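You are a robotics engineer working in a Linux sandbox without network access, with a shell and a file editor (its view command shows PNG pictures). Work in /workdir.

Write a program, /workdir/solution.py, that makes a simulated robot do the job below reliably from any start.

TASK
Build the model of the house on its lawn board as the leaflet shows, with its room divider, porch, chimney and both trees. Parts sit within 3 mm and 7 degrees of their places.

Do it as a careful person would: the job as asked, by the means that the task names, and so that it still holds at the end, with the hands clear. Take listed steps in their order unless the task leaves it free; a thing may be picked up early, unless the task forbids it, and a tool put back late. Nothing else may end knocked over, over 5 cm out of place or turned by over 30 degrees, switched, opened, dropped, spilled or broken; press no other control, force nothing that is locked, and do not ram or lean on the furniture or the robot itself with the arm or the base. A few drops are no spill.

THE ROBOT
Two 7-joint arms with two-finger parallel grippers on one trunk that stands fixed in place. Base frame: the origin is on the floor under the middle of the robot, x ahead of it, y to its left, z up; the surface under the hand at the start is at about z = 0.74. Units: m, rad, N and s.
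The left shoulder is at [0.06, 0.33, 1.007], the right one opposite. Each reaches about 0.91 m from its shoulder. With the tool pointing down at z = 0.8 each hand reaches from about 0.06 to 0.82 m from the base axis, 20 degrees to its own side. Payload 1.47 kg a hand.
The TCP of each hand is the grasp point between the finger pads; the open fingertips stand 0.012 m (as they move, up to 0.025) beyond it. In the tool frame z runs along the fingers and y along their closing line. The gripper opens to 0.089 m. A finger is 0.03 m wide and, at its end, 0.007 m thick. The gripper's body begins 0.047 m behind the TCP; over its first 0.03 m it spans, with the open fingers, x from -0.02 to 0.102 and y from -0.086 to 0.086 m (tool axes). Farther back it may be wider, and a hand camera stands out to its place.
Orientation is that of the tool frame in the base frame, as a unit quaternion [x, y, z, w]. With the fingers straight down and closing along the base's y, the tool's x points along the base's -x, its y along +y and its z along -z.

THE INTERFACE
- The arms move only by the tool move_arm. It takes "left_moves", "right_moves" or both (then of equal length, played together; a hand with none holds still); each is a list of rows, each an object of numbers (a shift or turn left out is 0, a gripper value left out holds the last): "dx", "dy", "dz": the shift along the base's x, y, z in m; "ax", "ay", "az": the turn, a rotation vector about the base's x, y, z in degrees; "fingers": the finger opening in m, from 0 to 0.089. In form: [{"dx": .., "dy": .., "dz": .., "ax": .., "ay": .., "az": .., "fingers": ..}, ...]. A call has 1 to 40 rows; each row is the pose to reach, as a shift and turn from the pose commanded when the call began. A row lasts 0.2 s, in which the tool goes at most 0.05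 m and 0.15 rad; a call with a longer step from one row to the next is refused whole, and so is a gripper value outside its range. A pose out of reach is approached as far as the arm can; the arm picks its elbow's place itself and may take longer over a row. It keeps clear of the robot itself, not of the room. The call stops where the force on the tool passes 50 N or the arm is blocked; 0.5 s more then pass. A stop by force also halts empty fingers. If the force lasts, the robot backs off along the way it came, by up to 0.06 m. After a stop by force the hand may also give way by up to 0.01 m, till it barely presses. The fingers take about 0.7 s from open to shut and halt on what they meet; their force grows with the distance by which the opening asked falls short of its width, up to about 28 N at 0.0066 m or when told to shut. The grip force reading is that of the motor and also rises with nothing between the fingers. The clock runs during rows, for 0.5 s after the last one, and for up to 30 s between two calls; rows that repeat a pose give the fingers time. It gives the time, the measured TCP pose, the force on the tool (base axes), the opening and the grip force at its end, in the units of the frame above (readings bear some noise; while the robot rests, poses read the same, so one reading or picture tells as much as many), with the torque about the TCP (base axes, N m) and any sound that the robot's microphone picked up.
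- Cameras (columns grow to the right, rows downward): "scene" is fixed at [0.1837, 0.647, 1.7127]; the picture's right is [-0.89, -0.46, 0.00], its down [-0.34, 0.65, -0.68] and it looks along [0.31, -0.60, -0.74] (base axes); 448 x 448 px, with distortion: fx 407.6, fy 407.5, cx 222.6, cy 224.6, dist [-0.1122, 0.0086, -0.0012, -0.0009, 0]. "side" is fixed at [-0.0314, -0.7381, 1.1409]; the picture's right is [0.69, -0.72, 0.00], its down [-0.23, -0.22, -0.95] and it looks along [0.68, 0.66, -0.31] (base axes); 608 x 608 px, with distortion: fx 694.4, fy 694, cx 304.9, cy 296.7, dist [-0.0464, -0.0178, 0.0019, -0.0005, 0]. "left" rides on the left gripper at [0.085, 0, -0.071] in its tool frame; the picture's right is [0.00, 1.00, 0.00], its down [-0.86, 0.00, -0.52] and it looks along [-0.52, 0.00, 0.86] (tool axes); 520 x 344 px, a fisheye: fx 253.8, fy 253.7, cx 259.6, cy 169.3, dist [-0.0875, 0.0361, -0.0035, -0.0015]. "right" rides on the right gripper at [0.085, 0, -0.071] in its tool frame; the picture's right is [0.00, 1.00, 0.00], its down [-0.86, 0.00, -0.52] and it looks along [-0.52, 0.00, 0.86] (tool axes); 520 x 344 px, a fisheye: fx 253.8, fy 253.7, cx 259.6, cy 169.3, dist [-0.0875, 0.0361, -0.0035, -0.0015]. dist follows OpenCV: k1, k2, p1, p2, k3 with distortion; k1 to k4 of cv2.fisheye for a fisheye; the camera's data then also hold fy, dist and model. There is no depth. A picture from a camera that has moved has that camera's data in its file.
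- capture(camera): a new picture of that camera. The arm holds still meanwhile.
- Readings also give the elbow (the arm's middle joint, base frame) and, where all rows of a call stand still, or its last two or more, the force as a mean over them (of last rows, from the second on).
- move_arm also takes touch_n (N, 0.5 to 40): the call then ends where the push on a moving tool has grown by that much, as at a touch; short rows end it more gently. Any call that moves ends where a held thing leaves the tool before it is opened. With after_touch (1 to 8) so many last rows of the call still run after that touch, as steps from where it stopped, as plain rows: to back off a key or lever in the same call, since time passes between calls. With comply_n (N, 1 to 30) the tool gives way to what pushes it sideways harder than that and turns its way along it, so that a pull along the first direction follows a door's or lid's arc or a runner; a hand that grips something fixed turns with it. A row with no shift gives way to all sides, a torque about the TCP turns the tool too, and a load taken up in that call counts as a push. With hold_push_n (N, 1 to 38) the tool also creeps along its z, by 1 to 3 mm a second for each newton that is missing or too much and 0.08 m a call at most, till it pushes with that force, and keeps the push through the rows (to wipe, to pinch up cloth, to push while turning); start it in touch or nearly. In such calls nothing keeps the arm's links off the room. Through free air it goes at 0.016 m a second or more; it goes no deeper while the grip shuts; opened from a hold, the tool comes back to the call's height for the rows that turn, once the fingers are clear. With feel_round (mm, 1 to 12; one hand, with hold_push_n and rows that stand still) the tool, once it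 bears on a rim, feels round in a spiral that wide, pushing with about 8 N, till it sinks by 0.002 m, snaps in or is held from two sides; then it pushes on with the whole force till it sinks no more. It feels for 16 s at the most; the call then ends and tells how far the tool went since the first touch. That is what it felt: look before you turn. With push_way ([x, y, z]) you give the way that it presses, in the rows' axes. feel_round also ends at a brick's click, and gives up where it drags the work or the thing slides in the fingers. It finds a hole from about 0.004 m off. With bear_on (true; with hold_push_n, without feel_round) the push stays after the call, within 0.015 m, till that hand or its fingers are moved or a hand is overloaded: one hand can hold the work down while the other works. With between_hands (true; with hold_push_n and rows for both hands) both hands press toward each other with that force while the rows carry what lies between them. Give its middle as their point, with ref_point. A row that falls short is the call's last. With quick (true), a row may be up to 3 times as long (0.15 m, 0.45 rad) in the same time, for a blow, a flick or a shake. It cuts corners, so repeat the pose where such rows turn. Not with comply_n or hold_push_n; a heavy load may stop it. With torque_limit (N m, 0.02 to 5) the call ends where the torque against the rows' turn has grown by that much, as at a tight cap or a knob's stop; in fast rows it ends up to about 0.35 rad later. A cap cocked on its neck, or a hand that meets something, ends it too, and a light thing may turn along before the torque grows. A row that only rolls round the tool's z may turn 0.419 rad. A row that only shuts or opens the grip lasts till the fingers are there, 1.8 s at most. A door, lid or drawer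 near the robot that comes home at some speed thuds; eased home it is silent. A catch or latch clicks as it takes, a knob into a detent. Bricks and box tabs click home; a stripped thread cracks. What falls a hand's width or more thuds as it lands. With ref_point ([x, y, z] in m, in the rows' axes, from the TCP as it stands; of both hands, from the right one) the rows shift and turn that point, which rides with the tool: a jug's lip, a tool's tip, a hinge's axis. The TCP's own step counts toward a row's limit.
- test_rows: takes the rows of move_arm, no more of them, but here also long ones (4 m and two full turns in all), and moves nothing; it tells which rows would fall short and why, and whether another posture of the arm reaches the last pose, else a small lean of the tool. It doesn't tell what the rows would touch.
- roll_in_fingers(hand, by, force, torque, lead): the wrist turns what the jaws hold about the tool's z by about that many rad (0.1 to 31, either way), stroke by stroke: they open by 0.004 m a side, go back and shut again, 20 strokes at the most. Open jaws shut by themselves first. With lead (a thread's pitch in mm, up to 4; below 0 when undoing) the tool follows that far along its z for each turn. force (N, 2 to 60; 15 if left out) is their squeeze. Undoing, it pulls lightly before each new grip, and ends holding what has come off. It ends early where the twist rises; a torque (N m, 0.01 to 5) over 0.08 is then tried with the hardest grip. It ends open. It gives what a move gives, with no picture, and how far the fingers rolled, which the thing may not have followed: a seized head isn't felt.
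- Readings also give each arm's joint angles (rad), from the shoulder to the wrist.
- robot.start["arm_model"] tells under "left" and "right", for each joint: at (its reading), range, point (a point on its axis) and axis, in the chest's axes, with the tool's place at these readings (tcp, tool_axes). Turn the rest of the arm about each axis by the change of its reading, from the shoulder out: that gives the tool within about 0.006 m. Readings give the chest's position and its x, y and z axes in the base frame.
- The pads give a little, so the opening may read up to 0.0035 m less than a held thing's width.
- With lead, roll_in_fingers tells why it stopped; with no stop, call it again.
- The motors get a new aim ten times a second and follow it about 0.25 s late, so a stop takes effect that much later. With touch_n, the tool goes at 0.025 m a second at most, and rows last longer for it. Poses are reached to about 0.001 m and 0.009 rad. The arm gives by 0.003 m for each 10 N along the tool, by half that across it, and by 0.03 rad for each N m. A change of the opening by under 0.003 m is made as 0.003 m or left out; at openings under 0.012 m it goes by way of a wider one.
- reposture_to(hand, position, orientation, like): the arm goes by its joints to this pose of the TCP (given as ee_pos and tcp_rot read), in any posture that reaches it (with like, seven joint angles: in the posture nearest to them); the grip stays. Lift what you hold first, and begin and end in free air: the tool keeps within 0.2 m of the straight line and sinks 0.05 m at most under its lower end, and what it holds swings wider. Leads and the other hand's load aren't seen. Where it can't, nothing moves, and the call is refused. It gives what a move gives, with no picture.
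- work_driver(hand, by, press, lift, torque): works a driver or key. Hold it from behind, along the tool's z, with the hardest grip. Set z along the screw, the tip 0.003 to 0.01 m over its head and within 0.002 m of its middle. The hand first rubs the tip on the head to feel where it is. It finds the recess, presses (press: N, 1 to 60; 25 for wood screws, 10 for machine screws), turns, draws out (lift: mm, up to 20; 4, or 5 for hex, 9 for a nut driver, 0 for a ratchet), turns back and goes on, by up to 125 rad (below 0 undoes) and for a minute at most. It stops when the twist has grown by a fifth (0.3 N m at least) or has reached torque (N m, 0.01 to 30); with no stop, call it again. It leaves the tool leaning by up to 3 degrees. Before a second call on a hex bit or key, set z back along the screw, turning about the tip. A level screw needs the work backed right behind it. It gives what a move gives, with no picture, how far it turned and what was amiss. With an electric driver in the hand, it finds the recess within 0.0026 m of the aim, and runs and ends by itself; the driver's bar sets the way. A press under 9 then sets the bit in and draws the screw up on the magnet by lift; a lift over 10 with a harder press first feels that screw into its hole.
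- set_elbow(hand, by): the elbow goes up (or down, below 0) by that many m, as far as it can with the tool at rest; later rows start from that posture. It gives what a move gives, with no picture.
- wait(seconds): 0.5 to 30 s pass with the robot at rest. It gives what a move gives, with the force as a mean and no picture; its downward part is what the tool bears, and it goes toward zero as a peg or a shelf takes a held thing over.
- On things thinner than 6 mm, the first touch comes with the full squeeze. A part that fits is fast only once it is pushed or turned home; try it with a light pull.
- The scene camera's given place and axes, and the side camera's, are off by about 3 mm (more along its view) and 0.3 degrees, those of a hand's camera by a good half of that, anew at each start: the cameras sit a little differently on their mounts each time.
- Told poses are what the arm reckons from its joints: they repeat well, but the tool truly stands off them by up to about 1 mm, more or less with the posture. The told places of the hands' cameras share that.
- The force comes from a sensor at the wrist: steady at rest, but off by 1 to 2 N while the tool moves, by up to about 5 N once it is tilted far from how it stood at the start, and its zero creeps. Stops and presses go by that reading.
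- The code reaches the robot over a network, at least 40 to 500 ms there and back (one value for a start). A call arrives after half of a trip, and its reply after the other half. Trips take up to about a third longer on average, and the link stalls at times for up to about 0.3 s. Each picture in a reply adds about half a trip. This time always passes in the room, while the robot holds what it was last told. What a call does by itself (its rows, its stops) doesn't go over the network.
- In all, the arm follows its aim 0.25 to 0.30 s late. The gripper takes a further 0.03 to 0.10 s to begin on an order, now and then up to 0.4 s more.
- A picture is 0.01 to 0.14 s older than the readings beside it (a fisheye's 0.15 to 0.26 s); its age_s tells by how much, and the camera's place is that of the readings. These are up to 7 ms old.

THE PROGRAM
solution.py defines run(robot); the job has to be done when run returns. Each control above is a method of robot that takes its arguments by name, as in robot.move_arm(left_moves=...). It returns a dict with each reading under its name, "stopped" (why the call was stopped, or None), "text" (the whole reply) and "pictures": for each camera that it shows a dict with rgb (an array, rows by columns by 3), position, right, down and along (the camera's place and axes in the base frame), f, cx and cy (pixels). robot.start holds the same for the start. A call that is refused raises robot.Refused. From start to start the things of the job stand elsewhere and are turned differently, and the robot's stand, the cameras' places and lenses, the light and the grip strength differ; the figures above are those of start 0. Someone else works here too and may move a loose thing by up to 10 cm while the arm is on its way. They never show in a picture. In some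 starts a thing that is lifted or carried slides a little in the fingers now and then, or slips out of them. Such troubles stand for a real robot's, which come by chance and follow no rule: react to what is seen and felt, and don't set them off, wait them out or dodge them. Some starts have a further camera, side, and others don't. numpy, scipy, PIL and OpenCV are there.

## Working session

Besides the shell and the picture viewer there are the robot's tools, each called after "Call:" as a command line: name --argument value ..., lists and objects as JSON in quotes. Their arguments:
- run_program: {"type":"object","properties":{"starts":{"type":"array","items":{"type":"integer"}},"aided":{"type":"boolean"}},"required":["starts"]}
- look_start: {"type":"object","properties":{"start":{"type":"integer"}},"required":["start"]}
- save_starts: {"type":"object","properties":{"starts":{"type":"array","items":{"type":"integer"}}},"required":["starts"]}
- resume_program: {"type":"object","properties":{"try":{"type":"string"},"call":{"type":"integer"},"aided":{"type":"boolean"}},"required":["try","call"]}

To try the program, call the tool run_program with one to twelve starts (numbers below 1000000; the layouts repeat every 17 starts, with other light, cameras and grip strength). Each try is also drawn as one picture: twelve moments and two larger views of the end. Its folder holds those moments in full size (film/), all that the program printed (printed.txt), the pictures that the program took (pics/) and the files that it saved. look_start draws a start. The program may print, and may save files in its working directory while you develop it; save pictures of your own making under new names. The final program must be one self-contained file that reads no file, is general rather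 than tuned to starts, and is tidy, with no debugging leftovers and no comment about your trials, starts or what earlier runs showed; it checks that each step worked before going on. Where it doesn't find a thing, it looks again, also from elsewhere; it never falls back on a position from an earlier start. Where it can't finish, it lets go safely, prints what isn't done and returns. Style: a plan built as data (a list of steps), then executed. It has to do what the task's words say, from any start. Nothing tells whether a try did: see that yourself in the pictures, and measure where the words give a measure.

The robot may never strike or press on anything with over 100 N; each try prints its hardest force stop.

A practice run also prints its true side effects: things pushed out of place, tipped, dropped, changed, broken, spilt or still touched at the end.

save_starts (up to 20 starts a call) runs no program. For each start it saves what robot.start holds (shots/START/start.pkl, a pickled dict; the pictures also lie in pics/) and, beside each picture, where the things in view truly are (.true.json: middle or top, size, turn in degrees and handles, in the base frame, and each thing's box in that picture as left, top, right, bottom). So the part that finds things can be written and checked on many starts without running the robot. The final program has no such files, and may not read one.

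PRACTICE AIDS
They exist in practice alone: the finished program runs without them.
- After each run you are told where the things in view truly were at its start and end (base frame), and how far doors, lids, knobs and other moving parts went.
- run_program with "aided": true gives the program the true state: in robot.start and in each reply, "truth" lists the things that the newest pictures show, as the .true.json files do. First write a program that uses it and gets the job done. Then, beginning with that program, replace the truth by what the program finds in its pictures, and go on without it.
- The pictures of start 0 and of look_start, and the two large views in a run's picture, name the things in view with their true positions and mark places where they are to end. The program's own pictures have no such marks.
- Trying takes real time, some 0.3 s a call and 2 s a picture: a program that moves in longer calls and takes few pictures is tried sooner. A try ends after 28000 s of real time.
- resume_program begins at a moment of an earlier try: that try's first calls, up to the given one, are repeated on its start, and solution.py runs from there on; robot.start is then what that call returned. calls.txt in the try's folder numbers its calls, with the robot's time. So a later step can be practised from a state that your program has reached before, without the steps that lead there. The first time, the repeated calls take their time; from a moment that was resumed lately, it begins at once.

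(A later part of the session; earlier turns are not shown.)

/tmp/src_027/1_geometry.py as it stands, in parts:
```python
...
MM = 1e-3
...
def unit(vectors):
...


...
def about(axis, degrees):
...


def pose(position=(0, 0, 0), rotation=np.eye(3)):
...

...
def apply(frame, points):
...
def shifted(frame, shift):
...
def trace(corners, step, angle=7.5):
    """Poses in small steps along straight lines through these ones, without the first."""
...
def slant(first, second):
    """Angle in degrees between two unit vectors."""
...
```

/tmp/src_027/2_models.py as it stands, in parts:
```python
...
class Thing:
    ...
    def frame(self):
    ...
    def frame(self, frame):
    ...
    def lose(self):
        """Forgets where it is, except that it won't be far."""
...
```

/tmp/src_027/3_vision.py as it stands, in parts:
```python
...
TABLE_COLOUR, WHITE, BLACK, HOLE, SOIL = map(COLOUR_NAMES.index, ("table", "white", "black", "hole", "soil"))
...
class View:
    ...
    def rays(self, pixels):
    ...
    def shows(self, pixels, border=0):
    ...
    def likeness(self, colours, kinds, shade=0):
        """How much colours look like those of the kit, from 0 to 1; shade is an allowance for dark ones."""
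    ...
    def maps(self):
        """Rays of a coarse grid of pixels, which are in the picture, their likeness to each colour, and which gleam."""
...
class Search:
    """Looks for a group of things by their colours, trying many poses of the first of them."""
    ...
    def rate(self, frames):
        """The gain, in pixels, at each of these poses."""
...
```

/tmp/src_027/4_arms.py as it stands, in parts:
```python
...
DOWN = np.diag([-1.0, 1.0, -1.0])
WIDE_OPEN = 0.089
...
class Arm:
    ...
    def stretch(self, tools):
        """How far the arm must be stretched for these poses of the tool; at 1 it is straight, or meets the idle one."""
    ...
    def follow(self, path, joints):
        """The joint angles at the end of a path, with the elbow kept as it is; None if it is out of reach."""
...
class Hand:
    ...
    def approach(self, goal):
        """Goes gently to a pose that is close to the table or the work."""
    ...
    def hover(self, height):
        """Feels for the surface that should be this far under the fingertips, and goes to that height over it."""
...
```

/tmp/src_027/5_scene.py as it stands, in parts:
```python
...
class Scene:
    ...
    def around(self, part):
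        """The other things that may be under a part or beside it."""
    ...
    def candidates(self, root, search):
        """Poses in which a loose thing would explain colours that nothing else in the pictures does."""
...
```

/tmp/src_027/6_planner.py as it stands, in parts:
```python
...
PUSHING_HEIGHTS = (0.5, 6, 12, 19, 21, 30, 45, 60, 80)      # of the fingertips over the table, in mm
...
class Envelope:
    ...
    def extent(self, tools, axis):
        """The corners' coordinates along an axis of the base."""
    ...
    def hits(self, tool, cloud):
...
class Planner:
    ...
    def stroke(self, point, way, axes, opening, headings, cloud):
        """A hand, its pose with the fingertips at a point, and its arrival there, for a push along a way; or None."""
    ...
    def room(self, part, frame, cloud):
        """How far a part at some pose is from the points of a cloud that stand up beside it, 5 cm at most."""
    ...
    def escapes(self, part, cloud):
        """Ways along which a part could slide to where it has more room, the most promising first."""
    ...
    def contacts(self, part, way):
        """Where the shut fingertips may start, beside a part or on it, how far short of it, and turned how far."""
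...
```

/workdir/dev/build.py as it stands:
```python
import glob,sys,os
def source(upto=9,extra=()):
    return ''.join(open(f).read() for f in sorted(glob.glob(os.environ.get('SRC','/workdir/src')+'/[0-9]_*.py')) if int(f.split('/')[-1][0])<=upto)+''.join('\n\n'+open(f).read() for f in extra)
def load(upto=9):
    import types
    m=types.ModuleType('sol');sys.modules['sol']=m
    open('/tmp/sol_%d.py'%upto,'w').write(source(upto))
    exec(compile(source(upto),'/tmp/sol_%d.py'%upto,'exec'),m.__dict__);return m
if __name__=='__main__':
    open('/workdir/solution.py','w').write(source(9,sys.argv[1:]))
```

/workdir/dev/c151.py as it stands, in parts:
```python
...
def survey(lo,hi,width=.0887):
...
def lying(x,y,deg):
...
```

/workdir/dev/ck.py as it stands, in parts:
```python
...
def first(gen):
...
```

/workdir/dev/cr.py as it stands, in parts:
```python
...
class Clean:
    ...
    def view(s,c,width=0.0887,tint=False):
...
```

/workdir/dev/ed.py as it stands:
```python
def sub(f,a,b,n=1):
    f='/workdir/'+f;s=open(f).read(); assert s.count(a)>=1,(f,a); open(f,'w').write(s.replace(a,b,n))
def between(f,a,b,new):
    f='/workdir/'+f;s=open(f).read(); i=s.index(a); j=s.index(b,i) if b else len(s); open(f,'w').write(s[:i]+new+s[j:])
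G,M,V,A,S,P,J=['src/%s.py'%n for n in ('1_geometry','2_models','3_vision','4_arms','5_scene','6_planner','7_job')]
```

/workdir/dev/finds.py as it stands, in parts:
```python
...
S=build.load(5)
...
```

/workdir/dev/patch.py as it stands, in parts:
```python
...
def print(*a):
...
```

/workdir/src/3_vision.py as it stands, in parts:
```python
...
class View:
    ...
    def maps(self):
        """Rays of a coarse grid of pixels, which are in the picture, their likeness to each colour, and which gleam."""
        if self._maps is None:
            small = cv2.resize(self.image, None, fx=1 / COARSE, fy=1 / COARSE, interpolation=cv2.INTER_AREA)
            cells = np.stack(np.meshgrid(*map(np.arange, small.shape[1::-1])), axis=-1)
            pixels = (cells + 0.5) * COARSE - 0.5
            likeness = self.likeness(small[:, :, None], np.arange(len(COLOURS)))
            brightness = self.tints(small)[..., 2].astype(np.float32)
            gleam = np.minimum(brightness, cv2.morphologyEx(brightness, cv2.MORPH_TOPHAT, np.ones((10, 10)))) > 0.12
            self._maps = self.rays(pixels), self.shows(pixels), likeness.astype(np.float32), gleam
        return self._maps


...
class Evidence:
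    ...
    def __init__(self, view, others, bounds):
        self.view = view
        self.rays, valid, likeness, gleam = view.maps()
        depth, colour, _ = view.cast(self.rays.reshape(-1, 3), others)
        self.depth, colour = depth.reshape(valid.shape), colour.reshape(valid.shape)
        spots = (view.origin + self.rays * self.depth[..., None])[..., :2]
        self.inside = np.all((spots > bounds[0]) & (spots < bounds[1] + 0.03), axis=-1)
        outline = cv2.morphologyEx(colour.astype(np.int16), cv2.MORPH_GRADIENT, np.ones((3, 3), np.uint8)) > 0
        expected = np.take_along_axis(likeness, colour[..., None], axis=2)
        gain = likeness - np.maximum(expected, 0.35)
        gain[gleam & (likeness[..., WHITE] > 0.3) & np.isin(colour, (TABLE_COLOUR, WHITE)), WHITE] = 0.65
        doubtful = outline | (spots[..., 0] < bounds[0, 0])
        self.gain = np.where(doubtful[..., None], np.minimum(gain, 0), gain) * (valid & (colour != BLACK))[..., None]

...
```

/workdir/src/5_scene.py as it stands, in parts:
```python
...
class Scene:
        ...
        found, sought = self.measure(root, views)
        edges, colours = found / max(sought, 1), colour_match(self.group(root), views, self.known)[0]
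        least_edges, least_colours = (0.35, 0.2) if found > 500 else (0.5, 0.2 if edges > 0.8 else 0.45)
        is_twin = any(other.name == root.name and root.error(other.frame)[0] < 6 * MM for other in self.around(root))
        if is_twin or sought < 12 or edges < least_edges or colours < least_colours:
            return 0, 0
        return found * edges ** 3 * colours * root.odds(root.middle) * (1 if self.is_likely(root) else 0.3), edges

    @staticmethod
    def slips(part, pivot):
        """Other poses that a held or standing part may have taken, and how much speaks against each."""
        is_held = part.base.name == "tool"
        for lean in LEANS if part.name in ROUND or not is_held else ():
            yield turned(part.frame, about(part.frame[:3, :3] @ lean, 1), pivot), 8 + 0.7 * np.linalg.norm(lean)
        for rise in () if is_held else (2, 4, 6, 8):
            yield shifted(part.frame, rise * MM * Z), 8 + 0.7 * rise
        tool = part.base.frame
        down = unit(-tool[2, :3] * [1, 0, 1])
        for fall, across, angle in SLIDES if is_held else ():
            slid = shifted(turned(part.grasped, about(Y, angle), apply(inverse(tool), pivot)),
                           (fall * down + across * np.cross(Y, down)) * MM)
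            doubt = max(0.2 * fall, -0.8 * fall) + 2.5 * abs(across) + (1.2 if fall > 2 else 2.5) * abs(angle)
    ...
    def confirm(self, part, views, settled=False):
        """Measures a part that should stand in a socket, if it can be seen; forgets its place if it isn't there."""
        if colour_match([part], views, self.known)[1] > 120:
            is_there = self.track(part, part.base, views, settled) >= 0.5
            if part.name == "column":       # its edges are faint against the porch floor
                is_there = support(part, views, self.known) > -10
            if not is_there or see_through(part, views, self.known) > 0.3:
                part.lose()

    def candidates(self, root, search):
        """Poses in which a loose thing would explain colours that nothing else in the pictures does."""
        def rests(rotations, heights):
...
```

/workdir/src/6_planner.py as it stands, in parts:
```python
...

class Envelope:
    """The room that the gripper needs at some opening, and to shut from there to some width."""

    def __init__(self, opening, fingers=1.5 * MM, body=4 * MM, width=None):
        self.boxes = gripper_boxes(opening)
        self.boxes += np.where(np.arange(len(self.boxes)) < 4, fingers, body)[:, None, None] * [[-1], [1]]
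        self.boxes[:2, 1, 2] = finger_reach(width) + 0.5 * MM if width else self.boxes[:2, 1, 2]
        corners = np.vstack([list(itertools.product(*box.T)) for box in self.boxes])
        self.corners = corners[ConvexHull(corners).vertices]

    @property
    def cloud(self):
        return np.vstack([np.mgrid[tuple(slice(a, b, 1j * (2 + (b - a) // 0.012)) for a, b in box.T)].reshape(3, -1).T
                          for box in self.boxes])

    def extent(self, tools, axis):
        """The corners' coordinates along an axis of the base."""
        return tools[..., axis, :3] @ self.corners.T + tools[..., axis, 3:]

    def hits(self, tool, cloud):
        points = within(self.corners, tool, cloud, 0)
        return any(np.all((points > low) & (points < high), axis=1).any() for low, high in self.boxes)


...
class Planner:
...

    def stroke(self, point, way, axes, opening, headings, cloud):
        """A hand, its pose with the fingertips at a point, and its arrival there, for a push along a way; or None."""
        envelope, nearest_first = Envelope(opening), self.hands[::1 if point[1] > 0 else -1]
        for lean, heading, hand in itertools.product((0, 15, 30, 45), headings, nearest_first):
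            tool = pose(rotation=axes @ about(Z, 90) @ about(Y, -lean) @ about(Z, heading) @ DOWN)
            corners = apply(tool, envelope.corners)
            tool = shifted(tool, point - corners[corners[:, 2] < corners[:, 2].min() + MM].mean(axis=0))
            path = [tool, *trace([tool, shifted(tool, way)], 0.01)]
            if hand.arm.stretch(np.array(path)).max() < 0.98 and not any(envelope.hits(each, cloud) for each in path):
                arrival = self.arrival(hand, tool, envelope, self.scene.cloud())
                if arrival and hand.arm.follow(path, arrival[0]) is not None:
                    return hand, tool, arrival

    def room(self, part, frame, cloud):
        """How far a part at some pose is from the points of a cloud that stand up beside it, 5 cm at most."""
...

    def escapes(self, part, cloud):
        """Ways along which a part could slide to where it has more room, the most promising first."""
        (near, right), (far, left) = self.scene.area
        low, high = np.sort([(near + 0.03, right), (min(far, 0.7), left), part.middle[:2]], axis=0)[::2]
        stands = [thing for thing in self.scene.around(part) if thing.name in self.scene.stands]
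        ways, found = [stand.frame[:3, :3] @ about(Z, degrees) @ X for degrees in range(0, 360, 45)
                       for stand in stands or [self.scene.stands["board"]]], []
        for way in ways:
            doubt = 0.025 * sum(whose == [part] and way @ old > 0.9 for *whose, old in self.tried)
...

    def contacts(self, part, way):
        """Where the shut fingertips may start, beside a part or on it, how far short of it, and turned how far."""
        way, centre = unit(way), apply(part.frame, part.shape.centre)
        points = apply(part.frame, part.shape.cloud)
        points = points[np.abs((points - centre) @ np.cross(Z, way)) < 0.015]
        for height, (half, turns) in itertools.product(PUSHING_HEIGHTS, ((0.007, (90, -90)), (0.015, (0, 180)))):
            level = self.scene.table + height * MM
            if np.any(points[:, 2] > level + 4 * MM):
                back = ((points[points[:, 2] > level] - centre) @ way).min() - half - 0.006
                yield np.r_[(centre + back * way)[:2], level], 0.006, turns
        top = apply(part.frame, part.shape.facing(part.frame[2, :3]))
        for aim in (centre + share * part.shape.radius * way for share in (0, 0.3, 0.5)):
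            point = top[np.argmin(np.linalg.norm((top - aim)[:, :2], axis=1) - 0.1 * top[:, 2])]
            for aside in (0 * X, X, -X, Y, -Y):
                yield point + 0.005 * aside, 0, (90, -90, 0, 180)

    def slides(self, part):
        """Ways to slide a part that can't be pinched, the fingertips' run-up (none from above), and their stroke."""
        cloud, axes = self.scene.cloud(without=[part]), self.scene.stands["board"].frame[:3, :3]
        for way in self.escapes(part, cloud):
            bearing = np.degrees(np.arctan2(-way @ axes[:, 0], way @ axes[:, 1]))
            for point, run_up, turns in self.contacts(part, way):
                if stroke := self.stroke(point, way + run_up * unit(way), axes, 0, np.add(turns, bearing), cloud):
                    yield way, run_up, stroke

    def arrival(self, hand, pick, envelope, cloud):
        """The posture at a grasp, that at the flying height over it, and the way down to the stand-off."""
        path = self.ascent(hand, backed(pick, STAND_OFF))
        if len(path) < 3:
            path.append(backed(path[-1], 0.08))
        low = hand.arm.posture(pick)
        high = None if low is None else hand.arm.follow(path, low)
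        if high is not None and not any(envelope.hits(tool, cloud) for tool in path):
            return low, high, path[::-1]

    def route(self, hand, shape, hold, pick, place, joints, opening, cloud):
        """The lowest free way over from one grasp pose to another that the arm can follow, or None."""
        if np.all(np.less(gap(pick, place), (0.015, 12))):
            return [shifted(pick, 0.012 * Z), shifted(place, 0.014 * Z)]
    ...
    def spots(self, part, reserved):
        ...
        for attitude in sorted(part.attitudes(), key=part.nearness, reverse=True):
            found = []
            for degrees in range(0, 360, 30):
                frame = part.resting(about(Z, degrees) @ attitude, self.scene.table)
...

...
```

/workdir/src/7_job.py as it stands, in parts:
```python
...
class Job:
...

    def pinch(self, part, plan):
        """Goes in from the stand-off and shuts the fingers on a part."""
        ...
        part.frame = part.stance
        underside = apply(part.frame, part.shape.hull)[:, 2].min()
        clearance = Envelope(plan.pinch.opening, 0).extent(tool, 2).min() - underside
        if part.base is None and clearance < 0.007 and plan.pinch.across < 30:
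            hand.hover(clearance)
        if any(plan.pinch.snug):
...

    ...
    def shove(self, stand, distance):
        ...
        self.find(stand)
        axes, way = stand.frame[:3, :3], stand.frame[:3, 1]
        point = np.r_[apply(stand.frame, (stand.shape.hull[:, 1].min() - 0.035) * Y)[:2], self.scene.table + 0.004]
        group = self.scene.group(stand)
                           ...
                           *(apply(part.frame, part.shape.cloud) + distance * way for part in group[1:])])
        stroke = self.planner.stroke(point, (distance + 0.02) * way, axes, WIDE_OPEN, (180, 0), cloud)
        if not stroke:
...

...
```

```bash
cd /workdir/dev; python3 - <<'EOF'
from ed import *
between(P,'    def stroke(self','    def room(self','''    def stroke(self, point, way, rotations, opening, cloud):
        """A hand, its pose with the fingertips at a point, and its arrival there, for a push along a way; or None."""
        envelope, nearest_first = Envelope(opening), self.hands[::1 if point[1] > 0 else -1]
        for rotation in rotations:
            corners = envelope.corners @ rotation.T
            tool = pose(point - corners[corners[:, 2] < corners[:, 2].min() + MM].mean(axis=0), rotation)
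            path = [tool, *trace([tool, shifted(tool, way)], 0.01)]
            for hand in () if any(envelope.hits(each, cloud) for each in path) else nearest_first:
                is_near = hand.arm.stretch(np.array(path)).max() < 0.98
                arrival = is_near and self.arrival(hand, tool, envelope, self.scene.cloud())
                if arrival and hand.arm.follow(path, arrival[0]) is not None:
                    return hand, tool, arrival

''')
sub(P,'''    def escapes(self, part, cloud):
        """Ways along which a part could slide to where it has more room, the most promising first."""
''','''    def escapes(self, part, ways, cloud):
        """Shifts along some ways that would slide a part to where it has more room, the most promising first."""
''')
sub(P,'''        stands = [thing for thing in self.scene.around(part) if thing.name in self.scene.stands]
        ways, found = [stand.frame[:3, :3] @ about(Z, degrees) @ X for degrees in range(0, 360, 45)
                       for stand in stands or [self.scene.stands["board"]]], []
''','''        found = []
''')
between(P,'    def contacts(self','    def arrival(self','''    def contacts(self, part, way):
        """Where the shut fingertips may start, beside a part or on it, how far short of it, and in what rotations."""
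        way, centre = unit(way), apply(part.frame, part.shape.centre)
        ahead, left = self.scene.stands["board"].frame[:3, 1], np.cross(Z, way)
        bearing = np.degrees(np.arctan2(-ahead @ left, ahead @ way))
        points = apply(part.frame, part.shape.cloud)
        lowest, points = points[:, 2].min() + 0.5 * MM, points[np.abs((points - centre) @ left) < 0.015]
        for level in sorted([lowest, *self.scene.table + np.multiply(PUSHING_HEIGHTS, MM)]):
            if np.any(points[:, 2] > level + 4 * MM):
                back = ((points[points[:, 2] > level] - centre) @ way).min() - 0.006
                start = np.r_[(centre + back * way)[:2], level]
                yield start - 0.007 * way, 0.006, leaning(ahead, (bearing + 90, bearing - 90))
                yield start - 0.015 * way, 0.006, leaning(ahead, (bearing, bearing + 180))
                for width, wall in itertools.product((0.0285, 0.0315), (left, -left)) if level == lowest else ():
                    yield start - 0.007 * way - width * wall, 0.006, leaning(wall, (0, 180), (5, 8, 14))
        if part.name == "column" and abs(way @ part.frame[:3, 2]) < 0.9:      # it would roll out from under them
            return
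        top = apply(part.frame, part.shape.facing(part.frame[2, :3]))
        for aim in (centre + share * part.shape.radius * way for share in (0, 0.3, 0.5)):
            point = top[np.argmin(np.linalg.norm((top - aim)[:, :2], axis=1) - 0.1 * top[:, 2])]
            for aside in (0 * X, X, -X, Y, -Y):
                yield point + 0.005 * aside, 0, leaning(ahead, np.add((90, -90, 0, 180), bearing))

    def slides(self, part):
        """Ways to slide a part that can't be pinched, the fingertips' run-up (none from above), and their stroke."""
        def strokes(way):
            for point, run_up, rotations in self.contacts(part, way):
                if stroke := self.stroke(point, way + run_up * unit(way), rotations, 0, cloud):
                    yield way, run_up, stroke

        cloud = self.scene.cloud(without=[part])
        stands = [thing for thing in self.scene.around(part) if thing.name in self.scene.stands]
        ways = [stand.frame[:3, :3] @ about(Z, degrees) @ X for degrees in range(0, 360, 45)
                for stand in stands or [self.scene.stands["board"]]]
        for way in self.escapes(part, [way for way in ways if any(strokes(0.02 * way))], cloud):
            yield from strokes(way)

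''')
sub(P,'''class Envelope:''','''def leaning(ahead, rolls, leans=(0, 15, 30, 45)):
    """Rotations of a hand that leans back from a level direction, and is rolled round its own axis; in degrees."""
    facing = about(Z, np.degrees(np.arctan2(ahead[1], ahead[0])))
    return [facing @ about(Y, -lean) @ about(Z, roll) @ DOWN for lean in leans for roll in rolls]


class Envelope:''')
sub(J,'''        axes, way = stand.frame[:3, :3], stand.frame[:3, 1]
''','''        way = stand.frame[:3, 1]
''')
sub(J,"(distance + 0.02) * way, axes, WIDE_OPEN, (180, 0), cloud)","(distance + 0.02) * way, leaning(way, (180, 0)), WIDE_OPEN, cloud)")
sub(J,'''            part.lose()
            if run_up:
                hand.approach(tool)
''','''            is_low = self.clearance(part, tool, 0) < 0.003
            part.lose()
            if run_up:
                hand.approach(tool)
                if is_low:
                    hand.hover(0.002)
''')
sub(J,'''        underside = apply(part.frame, part.shape.hull)[:, 2].min()
        clearance = Envelope(plan.pinch.opening, 0).extent(tool, 2).min() - underside
        if part.base is None and clearance < 0.007 and plan.pinch.across < 30:
''','''        clearance = self.clearance(part, tool, plan.pinch.opening)
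        if part.base is None and clearance < 0.007 and (plan.pinch.across < 30 or part.name == "column"):
''')
sub(J,'''    def pinch(self, part, plan):''','''    @staticmethod
    def clearance(part, tool, opening):
        """How far the fingertips are over the underside of a part."""
        return Envelope(opening, 0).extent(tool, 2).min() - apply(part.frame, part.shape.hull)[:, 2].min()

    def pinch(self, part, plan):''')
sub(V,'''their likeness to each colour, and which gleam."""''','''their likeness to each colour, and brightness."""''')
sub(V,'''            gleam = np.minimum(brightness, cv2.morphologyEx(brightness, cv2.MORPH_TOPHAT, np.ones((10, 10)))) > 0.12
            self._maps = self.rays(pixels), self.shows(pixels), likeness.astype(np.float32), gleam
''','''            self._maps = self.rays(pixels), self.shows(pixels), likeness.astype(np.float32), brightness
''')
sub(V,"self.rays, valid, likeness, gleam = view.maps()","self.rays, valid, likeness, brightness = view.maps()")
sub(V,'''        gain[gleam & (likeness[..., WHITE] > 0.3) & np.isin(colour, (TABLE_COLOUR, WHITE)), WHITE] = 0.65
''','''        paving = (colour == WHITE) * max(np.quantile(np.append(brightness[colour == WHITE], 0), 0.75), 0)
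        gleam = np.minimum(brightness - paving, cv2.morphologyEx(brightness, cv2.MORPH_TOPHAT, np.ones((10, 10))))
        gain[(gleam > 0.12) & (likeness[..., WHITE] > 0.3) & np.isin(colour, (TABLE_COLOUR, WHITE)), WHITE] = 0.65
''')
EOF
grep -n "maps()" ../src/*; awk 'length>120' ../src/*; cat finds.py | head -50
cat > x.py <<'EOF'
from c151 import *
part.lose();part.last=lying(.604,.057,179);part.misses=[part.last[:3,3]+part.last[:3,:3]@part.shape.middle]
for tag,vs in (('s2',survey(440,481)),('s2a',survey(440,462)),('s4',survey(570,592))):
    part.frame=np.eye(4);s=S.Search([part],vs,sc.known,sc.bounds);T=np.array([lying(.617,.06,-1),lying(.617,.06,179),lying(.579,-.016,-124),lying(.585,-.011,67)])
    print(tag,len(vs),s.rate(T))
    for k in range(2):
        C=np.array(sc.candidates(part,s));print([(int(r),*(S.apply(f,part.shape.middle)*1e3).astype(int).tolist(),int(S.slant(f[:3,2],S.Z))) for r,f in zip(s.rate(C),C)])
EOF
export OMP_NUM_THREADS=1 OPENBLAS_NUM_THREADS=1; time python3 x.py
```

```text
../src/3_vision.py:292:        self.rays, valid, likeness, brightness = view.maps()
# finds.py [pattern]: the current locate on saved cases
import build,pickle,glob,sys,time,numpy as np,os,cv2
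from mont import mont
np.set_printoptions(precision=0,suppress=True,linewidth=200)
S=build.load(5)
TRUE={'board':'lawn board','divider':'room divider','gable':'gable wall','door':'model door','column':'porch column','fir':'model fir','maple':'model maple','chimney':'model chimney','canopy':'porch canopy','roof':'model roof'}
def load(f):
    r=pickle.load(open(f,'rb'));sc=S.Scene();ev=sc.everything;sc.table=r['table']
    for t,(l,b) in zip(ev,r['things']): t.local,t.base=l,None if b is None else ev[b]
    if 'bounds' in r: sc.bounds=r['bounds']
    else:
        st=pickle.load(open('/workdir/runs/014_start%s/step1.pkl'%os.path.basename(f).split('_')[0].split('.')[1],'rb'))['state'];sc.bounds=st['area']+[(0,-.11),(0,.11)];sc.bounds[0,0]=st['things'][0][0][0,3]-.214;sc.bounds[1,0]=max(st['area'][1,0],st['things'][0][0][0,3]+.18)
    views=[]
    for d in r['views']:
        v=S.View.__new__(S.View);v.__dict__.update(d);v.image=d['image'].astype(np.float32);v._maps=None;v.table=sc.table
        v.grippers=[t for f,w in d['hands'] for t in (S.Thing('fingers',S.finger_shape(round(w,3)),f),S.Thing('body',S.gripper_shade(round(w,3)),f))];views.append(v)
    part=ev[r['part']]
    truth=[t for v in views for t in v.truth if t['name']==TRUE.get(part.name,part.name)]
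    truth=[t for t in truth if all(np.linalg.norm(o.middle-t['centre'])>.008 for o in sc.known if o is not part and o.name==part.name)]
    return r,sc,part,views,truth
def err(part,frame,truth):
    if frame is None: return None
    if not truth: return 999,0
    m=S.apply(frame,part.shape.middle);t=min(truth,key=lambda t:np.linalg.norm(m-t['centre']));a=S.slant(frame[:3,2],S.Z)
    return np.linalg.norm(m-t['centre'])*1e3,min(abs(a-t['tilt']),abs(180-a-t['tilt']) if part.name=='canopy' else 999)
def crop(part,views,c,label,size=250):
    v=min(views,key=lambda v:np.linalg.norm(c-v.origin)*(1+np.linalg.norm(v.project(c)-v.centre)/200)*(3-2*S.visible(v,(c+.01*S.Z)[None],[])[0]));px=v.project(c)
    r=int(max(30,(part.shape.radius+.03)*254/np.linalg.norm(c-v.origin)))
    im=cv2.getRectSubPix(np.clip(255*(v.image[...,::-1]/255)**.7,0,255).astype(np.uint8),(2*r,2*r),tuple(map(float,px)));s=size/(2*r);im=cv2.resize(im,(size,size),interpolation=cv2.INTER_CUBIC)
    if part.local is not None:
        for q in v.project(S.apply(part.frame,part.shape.hull[::max(1,len(part.shape.hull)//16)])): cv2.circle(im,tuple(((q-px+r)*s).astype(int)),2,(0,255,255),-1)
    im=im[::-1,::-1].copy();cv2.putText(im,label,(3,14),0,.45,(0,0,255),1);return im
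if __name__=='__main__':
    fs=sorted(f for p in sys.argv[2:] for f in glob.glob('/workdir/data/finds/'+p));k,n=map(int,sys.argv[1].split('/'));E=[];T=[]
    for f in fs[k::n]:
        r,sc,part,views,truth=load(f);t=time.time();ok=sc.locate(part,views);T.append(time.time()-t);name=os.path.basename(f)[:-4]
        new,old=err(part,part.local if ok else None,truth),err(part,r['old'],truth);E.append([*(old or (np.nan,)*2),*(new or (np.nan,)*2)])
        bad=lambda e:(e is None and bool(truth)) or (e is not None and (e[0]>5 or e[1]>5))
        if bad(new) or bad(old): print('BAD ' if bad(new) else 'ok  ',name,len(views),'old',old and np.array(old),'new',new and np.array(new),'tilt',truth and truth[0]['tilt'],flush=True)
        if bad(new): cv2.imwrite('/tmp/bad_%s.png'%name,crop(part,views,np.array(truth[0]['centre']) if truth else part.middle,name))
    print(len(E),'median',np.nanmedian(E,axis=0).round(1).tolist(),'time %.1f max %.1f'%(np.mean(T),max(T)))
s2 16 [ 202.417  246.298 -236.591  -16.71 ]
[(260, 620, 62, 764, 89), (441, 873, -345, 791, 0), (374, 869, -340, 771, 0), (285, 620, 63, 764, 86), (580, 874, -342, 801, 40), (543, 855, -88, 832, 96), (458, 825, -101, 869, 44), (506, 857, -89, 866, 72), (159, 870, -98, 790, 0), (107, 858, -124, 790, 0), (93, 878, -114, 771, 0), (97, 867, -171, 771, 0), (70, 843, -195, 790, 0), (-1711, 604, 57, 766, 89)]
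[(442, 874, -343, 791, 0), (373, 871, -339, 771, 0), (575, 874, -346, 797, 43), (571, 829, -83, 880, 31), (601, 874, -97, 810, 71), (517, 859, -98, 855, 122), (162, 870, -98, 790, 0), (107, 857, -125, 790, 0), (92, 878, -115, 771, 0), (100, 867, -170, 771, 0), (53, 842, -199, 790, 0), (-1711, 604, 57, 766, 89)]
s2a 8 [ 103.645  142.105 -107.715   -4.148]
[(178, 620, 63, 764, 89), (65, 640, 52, 754, 89), (67, 643, 67, 754, 89), (123, 621, 56, 754, 89), (182, 620, 63, 764, 92), (68, 641, 52, 755, 89), (355, 804, -247, 872, 25), (300, 821, -183, 835, 130), (227, 621, 57, 761, 98), (137, 873, -196, 771, 0), (94, 841, -201, 790, 0), (114, 841, -334, 790, 0), (45, 839, -335, 771, 0), (77, 851, -341, 771, 0), (-914, 604, 57, 766, 89)]
[(167, 620, 60, 764, 89), (66, 636, 37, 754, 89), (123, 621, 57, 754, 89), (179, 872, -339, 791, 0), (173, 619, 60, 765, 87), (66, 636, 37, 754, 89), (532, 785, -167, 903, 32), (535, 792, -171, 899, 36), (328, 804, -186, 870, 25), (199, 879, -202, 771, 0), (130, 849, -205, 790, 0), (112, 866, -201, 771, 0), (113, 841, -335, 790, 0), (51, 842, -336, 771, 0), (-914, 604, 57, 766, 89)]
s4 8 [132.705 141.41  -94.317  -4.462]
[(66, 638, 36, 754, 89), (64, 640, 61, 754, 89), (141, 624, 66, 754, 89), (109, 621, 38, 754, 89), (180, 867, -337, 791, 0), (186, 871, -356, 791, 0), (69, 638, 37, 756, 88), (68, 641, 61, 754, 89), (118, 625, 30, 750, 102), (401, 877, -193, 785, 86), (357, 803, -240, 887, 48), (-19, 845, -195, 771, 0), (54, 842, -338, 771, 0), (96, 839, -334, 790, 0), (98, 856, -334, 771, 0), (6, 842, -235, 790, 0), (-960, 604, 57, 766, 89)]
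[(64, 642, 59, 754, 89), (145, 623, 65, 754, 89), (111, 621, 37, 754, 89), (180, 869, -338, 791, 0), (64, 642, 59, 754, 89), (149, 624, 65, 754, 91), (171, 623, 79, 752, 100), (359, 796, -235, 886, 18), (217, 622, 68, 759, 107), (75, 858, -208, 771, 0), (101, 840, -334, 790, 0), (53, 842, -338, 771, 0), (73, 854, -345, 771, 0), (-5, 836, -229, 771, 0), (-960, 604, 57, 766, 89)]
real	0m28.772s
user	0m26.046s
sys	0m2.167s
```

```bash
cd /workdir; cmp solution.py /tmp/solution_027.py && echo same; diff -r src /tmp/src_027 | head -400
```

```text
same
diff -r src/3_vision.py /tmp/src_027/3_vision.py
137c137
<         """Rays of a coarse grid of pixels, which are in the picture, their likeness to each colour, and brightness."""
---
>         """Rays of a coarse grid of pixels, which are in the picture, their likeness to each colour, and which gleam."""
144c144,145
<             self._maps = self.rays(pixels), self.shows(pixels), likeness.astype(np.float32), brightness
---
>             gleam = np.minimum(brightness, cv2.morphologyEx(brightness, cv2.MORPH_TOPHAT, np.ones((10, 10)))) > 0.12
>             self._maps = self.rays(pixels), self.shows(pixels), likeness.astype(np.float32), gleam
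292c293
<         self.rays, valid, likeness, brightness = view.maps()
---
>         self.rays, valid, likeness, gleam = view.maps()
300,302c301
<         paving = (colour == WHITE) * max(np.quantile(np.append(brightness[colour == WHITE], 0), 0.75), 0)
<         gleam = np.minimum(brightness - paving, cv2.morphologyEx(brightness, cv2.MORPH_TOPHAT, np.ones((10, 10))))
<         gain[(gleam > 0.12) & (likeness[..., WHITE] > 0.3) & np.isin(colour, (TABLE_COLOUR, WHITE)), WHITE] = 0.65
---
>         gain[gleam & (likeness[..., WHITE] > 0.3) & np.isin(colour, (TABLE_COLOUR, WHITE)), WHITE] = 0.65
diff -r src/6_planner.py /tmp/src_027/6_planner.py
94,99d93
< def leaning(ahead, rolls, leans=(0, 15, 30, 45)):
<     """Rotations of a hand that leans back from a level direction, and is rolled round its own axis; in degrees."""
<     facing = about(Z, np.degrees(np.arctan2(ahead[1], ahead[0])))
<     return [facing @ about(Y, -lean) @ about(Z, roll) @ DOWN for lean in leans for roll in rolls]
< 
< 
268c262
<     def stroke(self, point, way, rotations, opening, cloud):
---
>     def stroke(self, point, way, axes, opening, headings, cloud):
271,273c265,268
<         for rotation in rotations:
<             corners = envelope.corners @ rotation.T
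<             tool = pose(point - corners[corners[:, 2] < corners[:, 2].min() + MM].mean(axis=0), rotation)
---
>         for lean, heading, hand in itertools.product((0, 15, 30, 45), headings, nearest_first):
>             tool = pose(rotation=axes @ about(Z, 90) @ about(Y, -lean) @ about(Z, heading) @ DOWN)
>             corners = apply(tool, envelope.corners)
>             tool = shifted(tool, point - corners[corners[:, 2] < corners[:, 2].min() + MM].mean(axis=0))
275,277c270,271
<             for hand in () if any(envelope.hits(each, cloud) for each in path) else nearest_first:
<                 is_near = hand.arm.stretch(np.array(path)).max() < 0.98
<                 arrival = is_near and self.arrival(hand, tool, envelope, self.scene.cloud())
---
>             if hand.arm.stretch(np.array(path)).max() < 0.98 and not any(envelope.hits(each, cloud) for each in path):
>                 arrival = self.arrival(hand, tool, envelope, self.scene.cloud())
286,287c280,281
<     def escapes(self, part, ways, cloud):
<         """Shifts along some ways that would slide a part to where it has more room, the most promising first."""
---
>     def escapes(self, part, cloud):
>         """Ways along which a part could slide to where it has more room, the most promising first."""
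290c284,286
<         found = []
---
>         stands = [thing for thing in self.scene.around(part) if thing.name in self.scene.stands]
>         ways, found = [stand.frame[:3, :3] @ about(Z, degrees) @ X for degrees in range(0, 360, 45)
>                        for stand in stands or [self.scene.stands["board"]]], []
309c305
<         """Where the shut fingertips may start, beside a part or on it, how far short of it, and in what rotations."""
---
>         """Where the shut fingertips may start, beside a part or on it, how far short of it, and turned how far."""
311,312d306
<         ahead, left = self.scene.stands["board"].frame[:3, 1], np.cross(Z, way)
<         bearing = np.degrees(np.arctan2(-ahead @ left, ahead @ way))
314,315c308,310
<         lowest, points = points[:, 2].min() + 0.5 * MM, points[np.abs((points - centre) @ left) < 0.015]
<         for level in sorted([lowest, *self.scene.table + np.multiply(PUSHING_HEIGHTS, MM)]):
---
>         points = points[np.abs((points - centre) @ np.cross(Z, way)) < 0.015]
>         for height, (half, turns) in itertools.product(PUSHING_HEIGHTS, ((0.007, (90, -90)), (0.015, (0, 180)))):
>             level = self.scene.table + height * MM
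317,324c312,313
<                 back = ((points[points[:, 2] > level] - centre) @ way).min() - 0.006
<                 start = np.r_[(centre + back * way)[:2], level]
<                 yield start - 0.007 * way, 0.006, leaning(ahead, (bearing + 90, bearing - 90))
<                 yield start - 0.015 * way, 0.006, leaning(ahead, (bearing, bearing + 180))
<                 for width, wall in itertools.product((0.0285, 0.0315), (left, -left)) if level == lowest else ():
<                     yield start - 0.007 * way - width * wall, 0.006, leaning(wall, (0, 180), (5, 8, 14))
<         if part.name == "column" and abs(way @ part.frame[:3, 2]) < 0.9:      # it would roll out from under them
<             return
---
>                 back = ((points[points[:, 2] > level] - centre) @ way).min() - half - 0.006
>                 yield np.r_[(centre + back * way)[:2], level], 0.006, turns
329c318
<                 yield point + 0.005 * aside, 0, leaning(ahead, np.add((90, -90, 0, 180), bearing))
---
>                 yield point + 0.005 * aside, 0, (90, -90, 0, 180)
333,335c322,326
<         def strokes(way):
<             for point, run_up, rotations in self.contacts(part, way):
<                 if stroke := self.stroke(point, way + run_up * unit(way), rotations, 0, cloud):
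---
>         cloud, axes = self.scene.cloud(without=[part]), self.scene.stands["board"].frame[:3, :3]
>         for way in self.escapes(part, cloud):
>             bearing = np.degrees(np.arctan2(-way @ axes[:, 0], way @ axes[:, 1]))
>             for point, run_up, turns in self.contacts(part, way):
>                 if stroke := self.stroke(point, way + run_up * unit(way), axes, 0, np.add(turns, bearing), cloud):
337,343d327
< 
<         cloud = self.scene.cloud(without=[part])
<         stands = [thing for thing in self.scene.around(part) if thing.name in self.scene.stands]
<         ways = [stand.frame[:3, :3] @ about(Z, degrees) @ X for degrees in range(0, 360, 45)
<                 for stand in stands or [self.scene.stands["board"]]]
<         for way in self.escapes(part, [way for way in ways if any(strokes(0.02 * way))], cloud):
<             yield from strokes(way)
diff -r src/7_job.py /tmp/src_027/7_job.py
193,197d192
<     @staticmethod
<     def clearance(part, tool, opening):
<         """How far the fingertips are over the underside of a part."""
<         return Envelope(opening, 0).extent(tool, 2).min() - apply(part.frame, part.shape.hull)[:, 2].min()
< 
209,210c204,206
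<         clearance = self.clearance(part, tool, plan.pinch.opening)
<         if part.base is None and clearance < 0.007 and (plan.pinch.across < 30 or part.name == "column"):
---
>         underside = apply(part.frame, part.shape.hull)[:, 2].min()
>         clearance = Envelope(plan.pinch.opening, 0).extent(tool, 2).min() - underside
>         if part.base is None and clearance < 0.007 and plan.pinch.across < 30:
405d400
<             is_low = self.clearance(part, tool, 0) < 0.003
409,410d403
<                 if is_low:
<                     hand.hover(0.002)
580c573
<         way = stand.frame[:3, 1]
---
>         axes, way = stand.frame[:3, :3], stand.frame[:3, 1]
585c578
<         stroke = self.planner.stroke(point, (distance + 0.02) * way, leaning(way, (180, 0)), WIDE_OPEN, cloud)
---
>         stroke = self.planner.stroke(point, (distance + 0.02) * way, axes, WIDE_OPEN, (180, 0), cloud)
```

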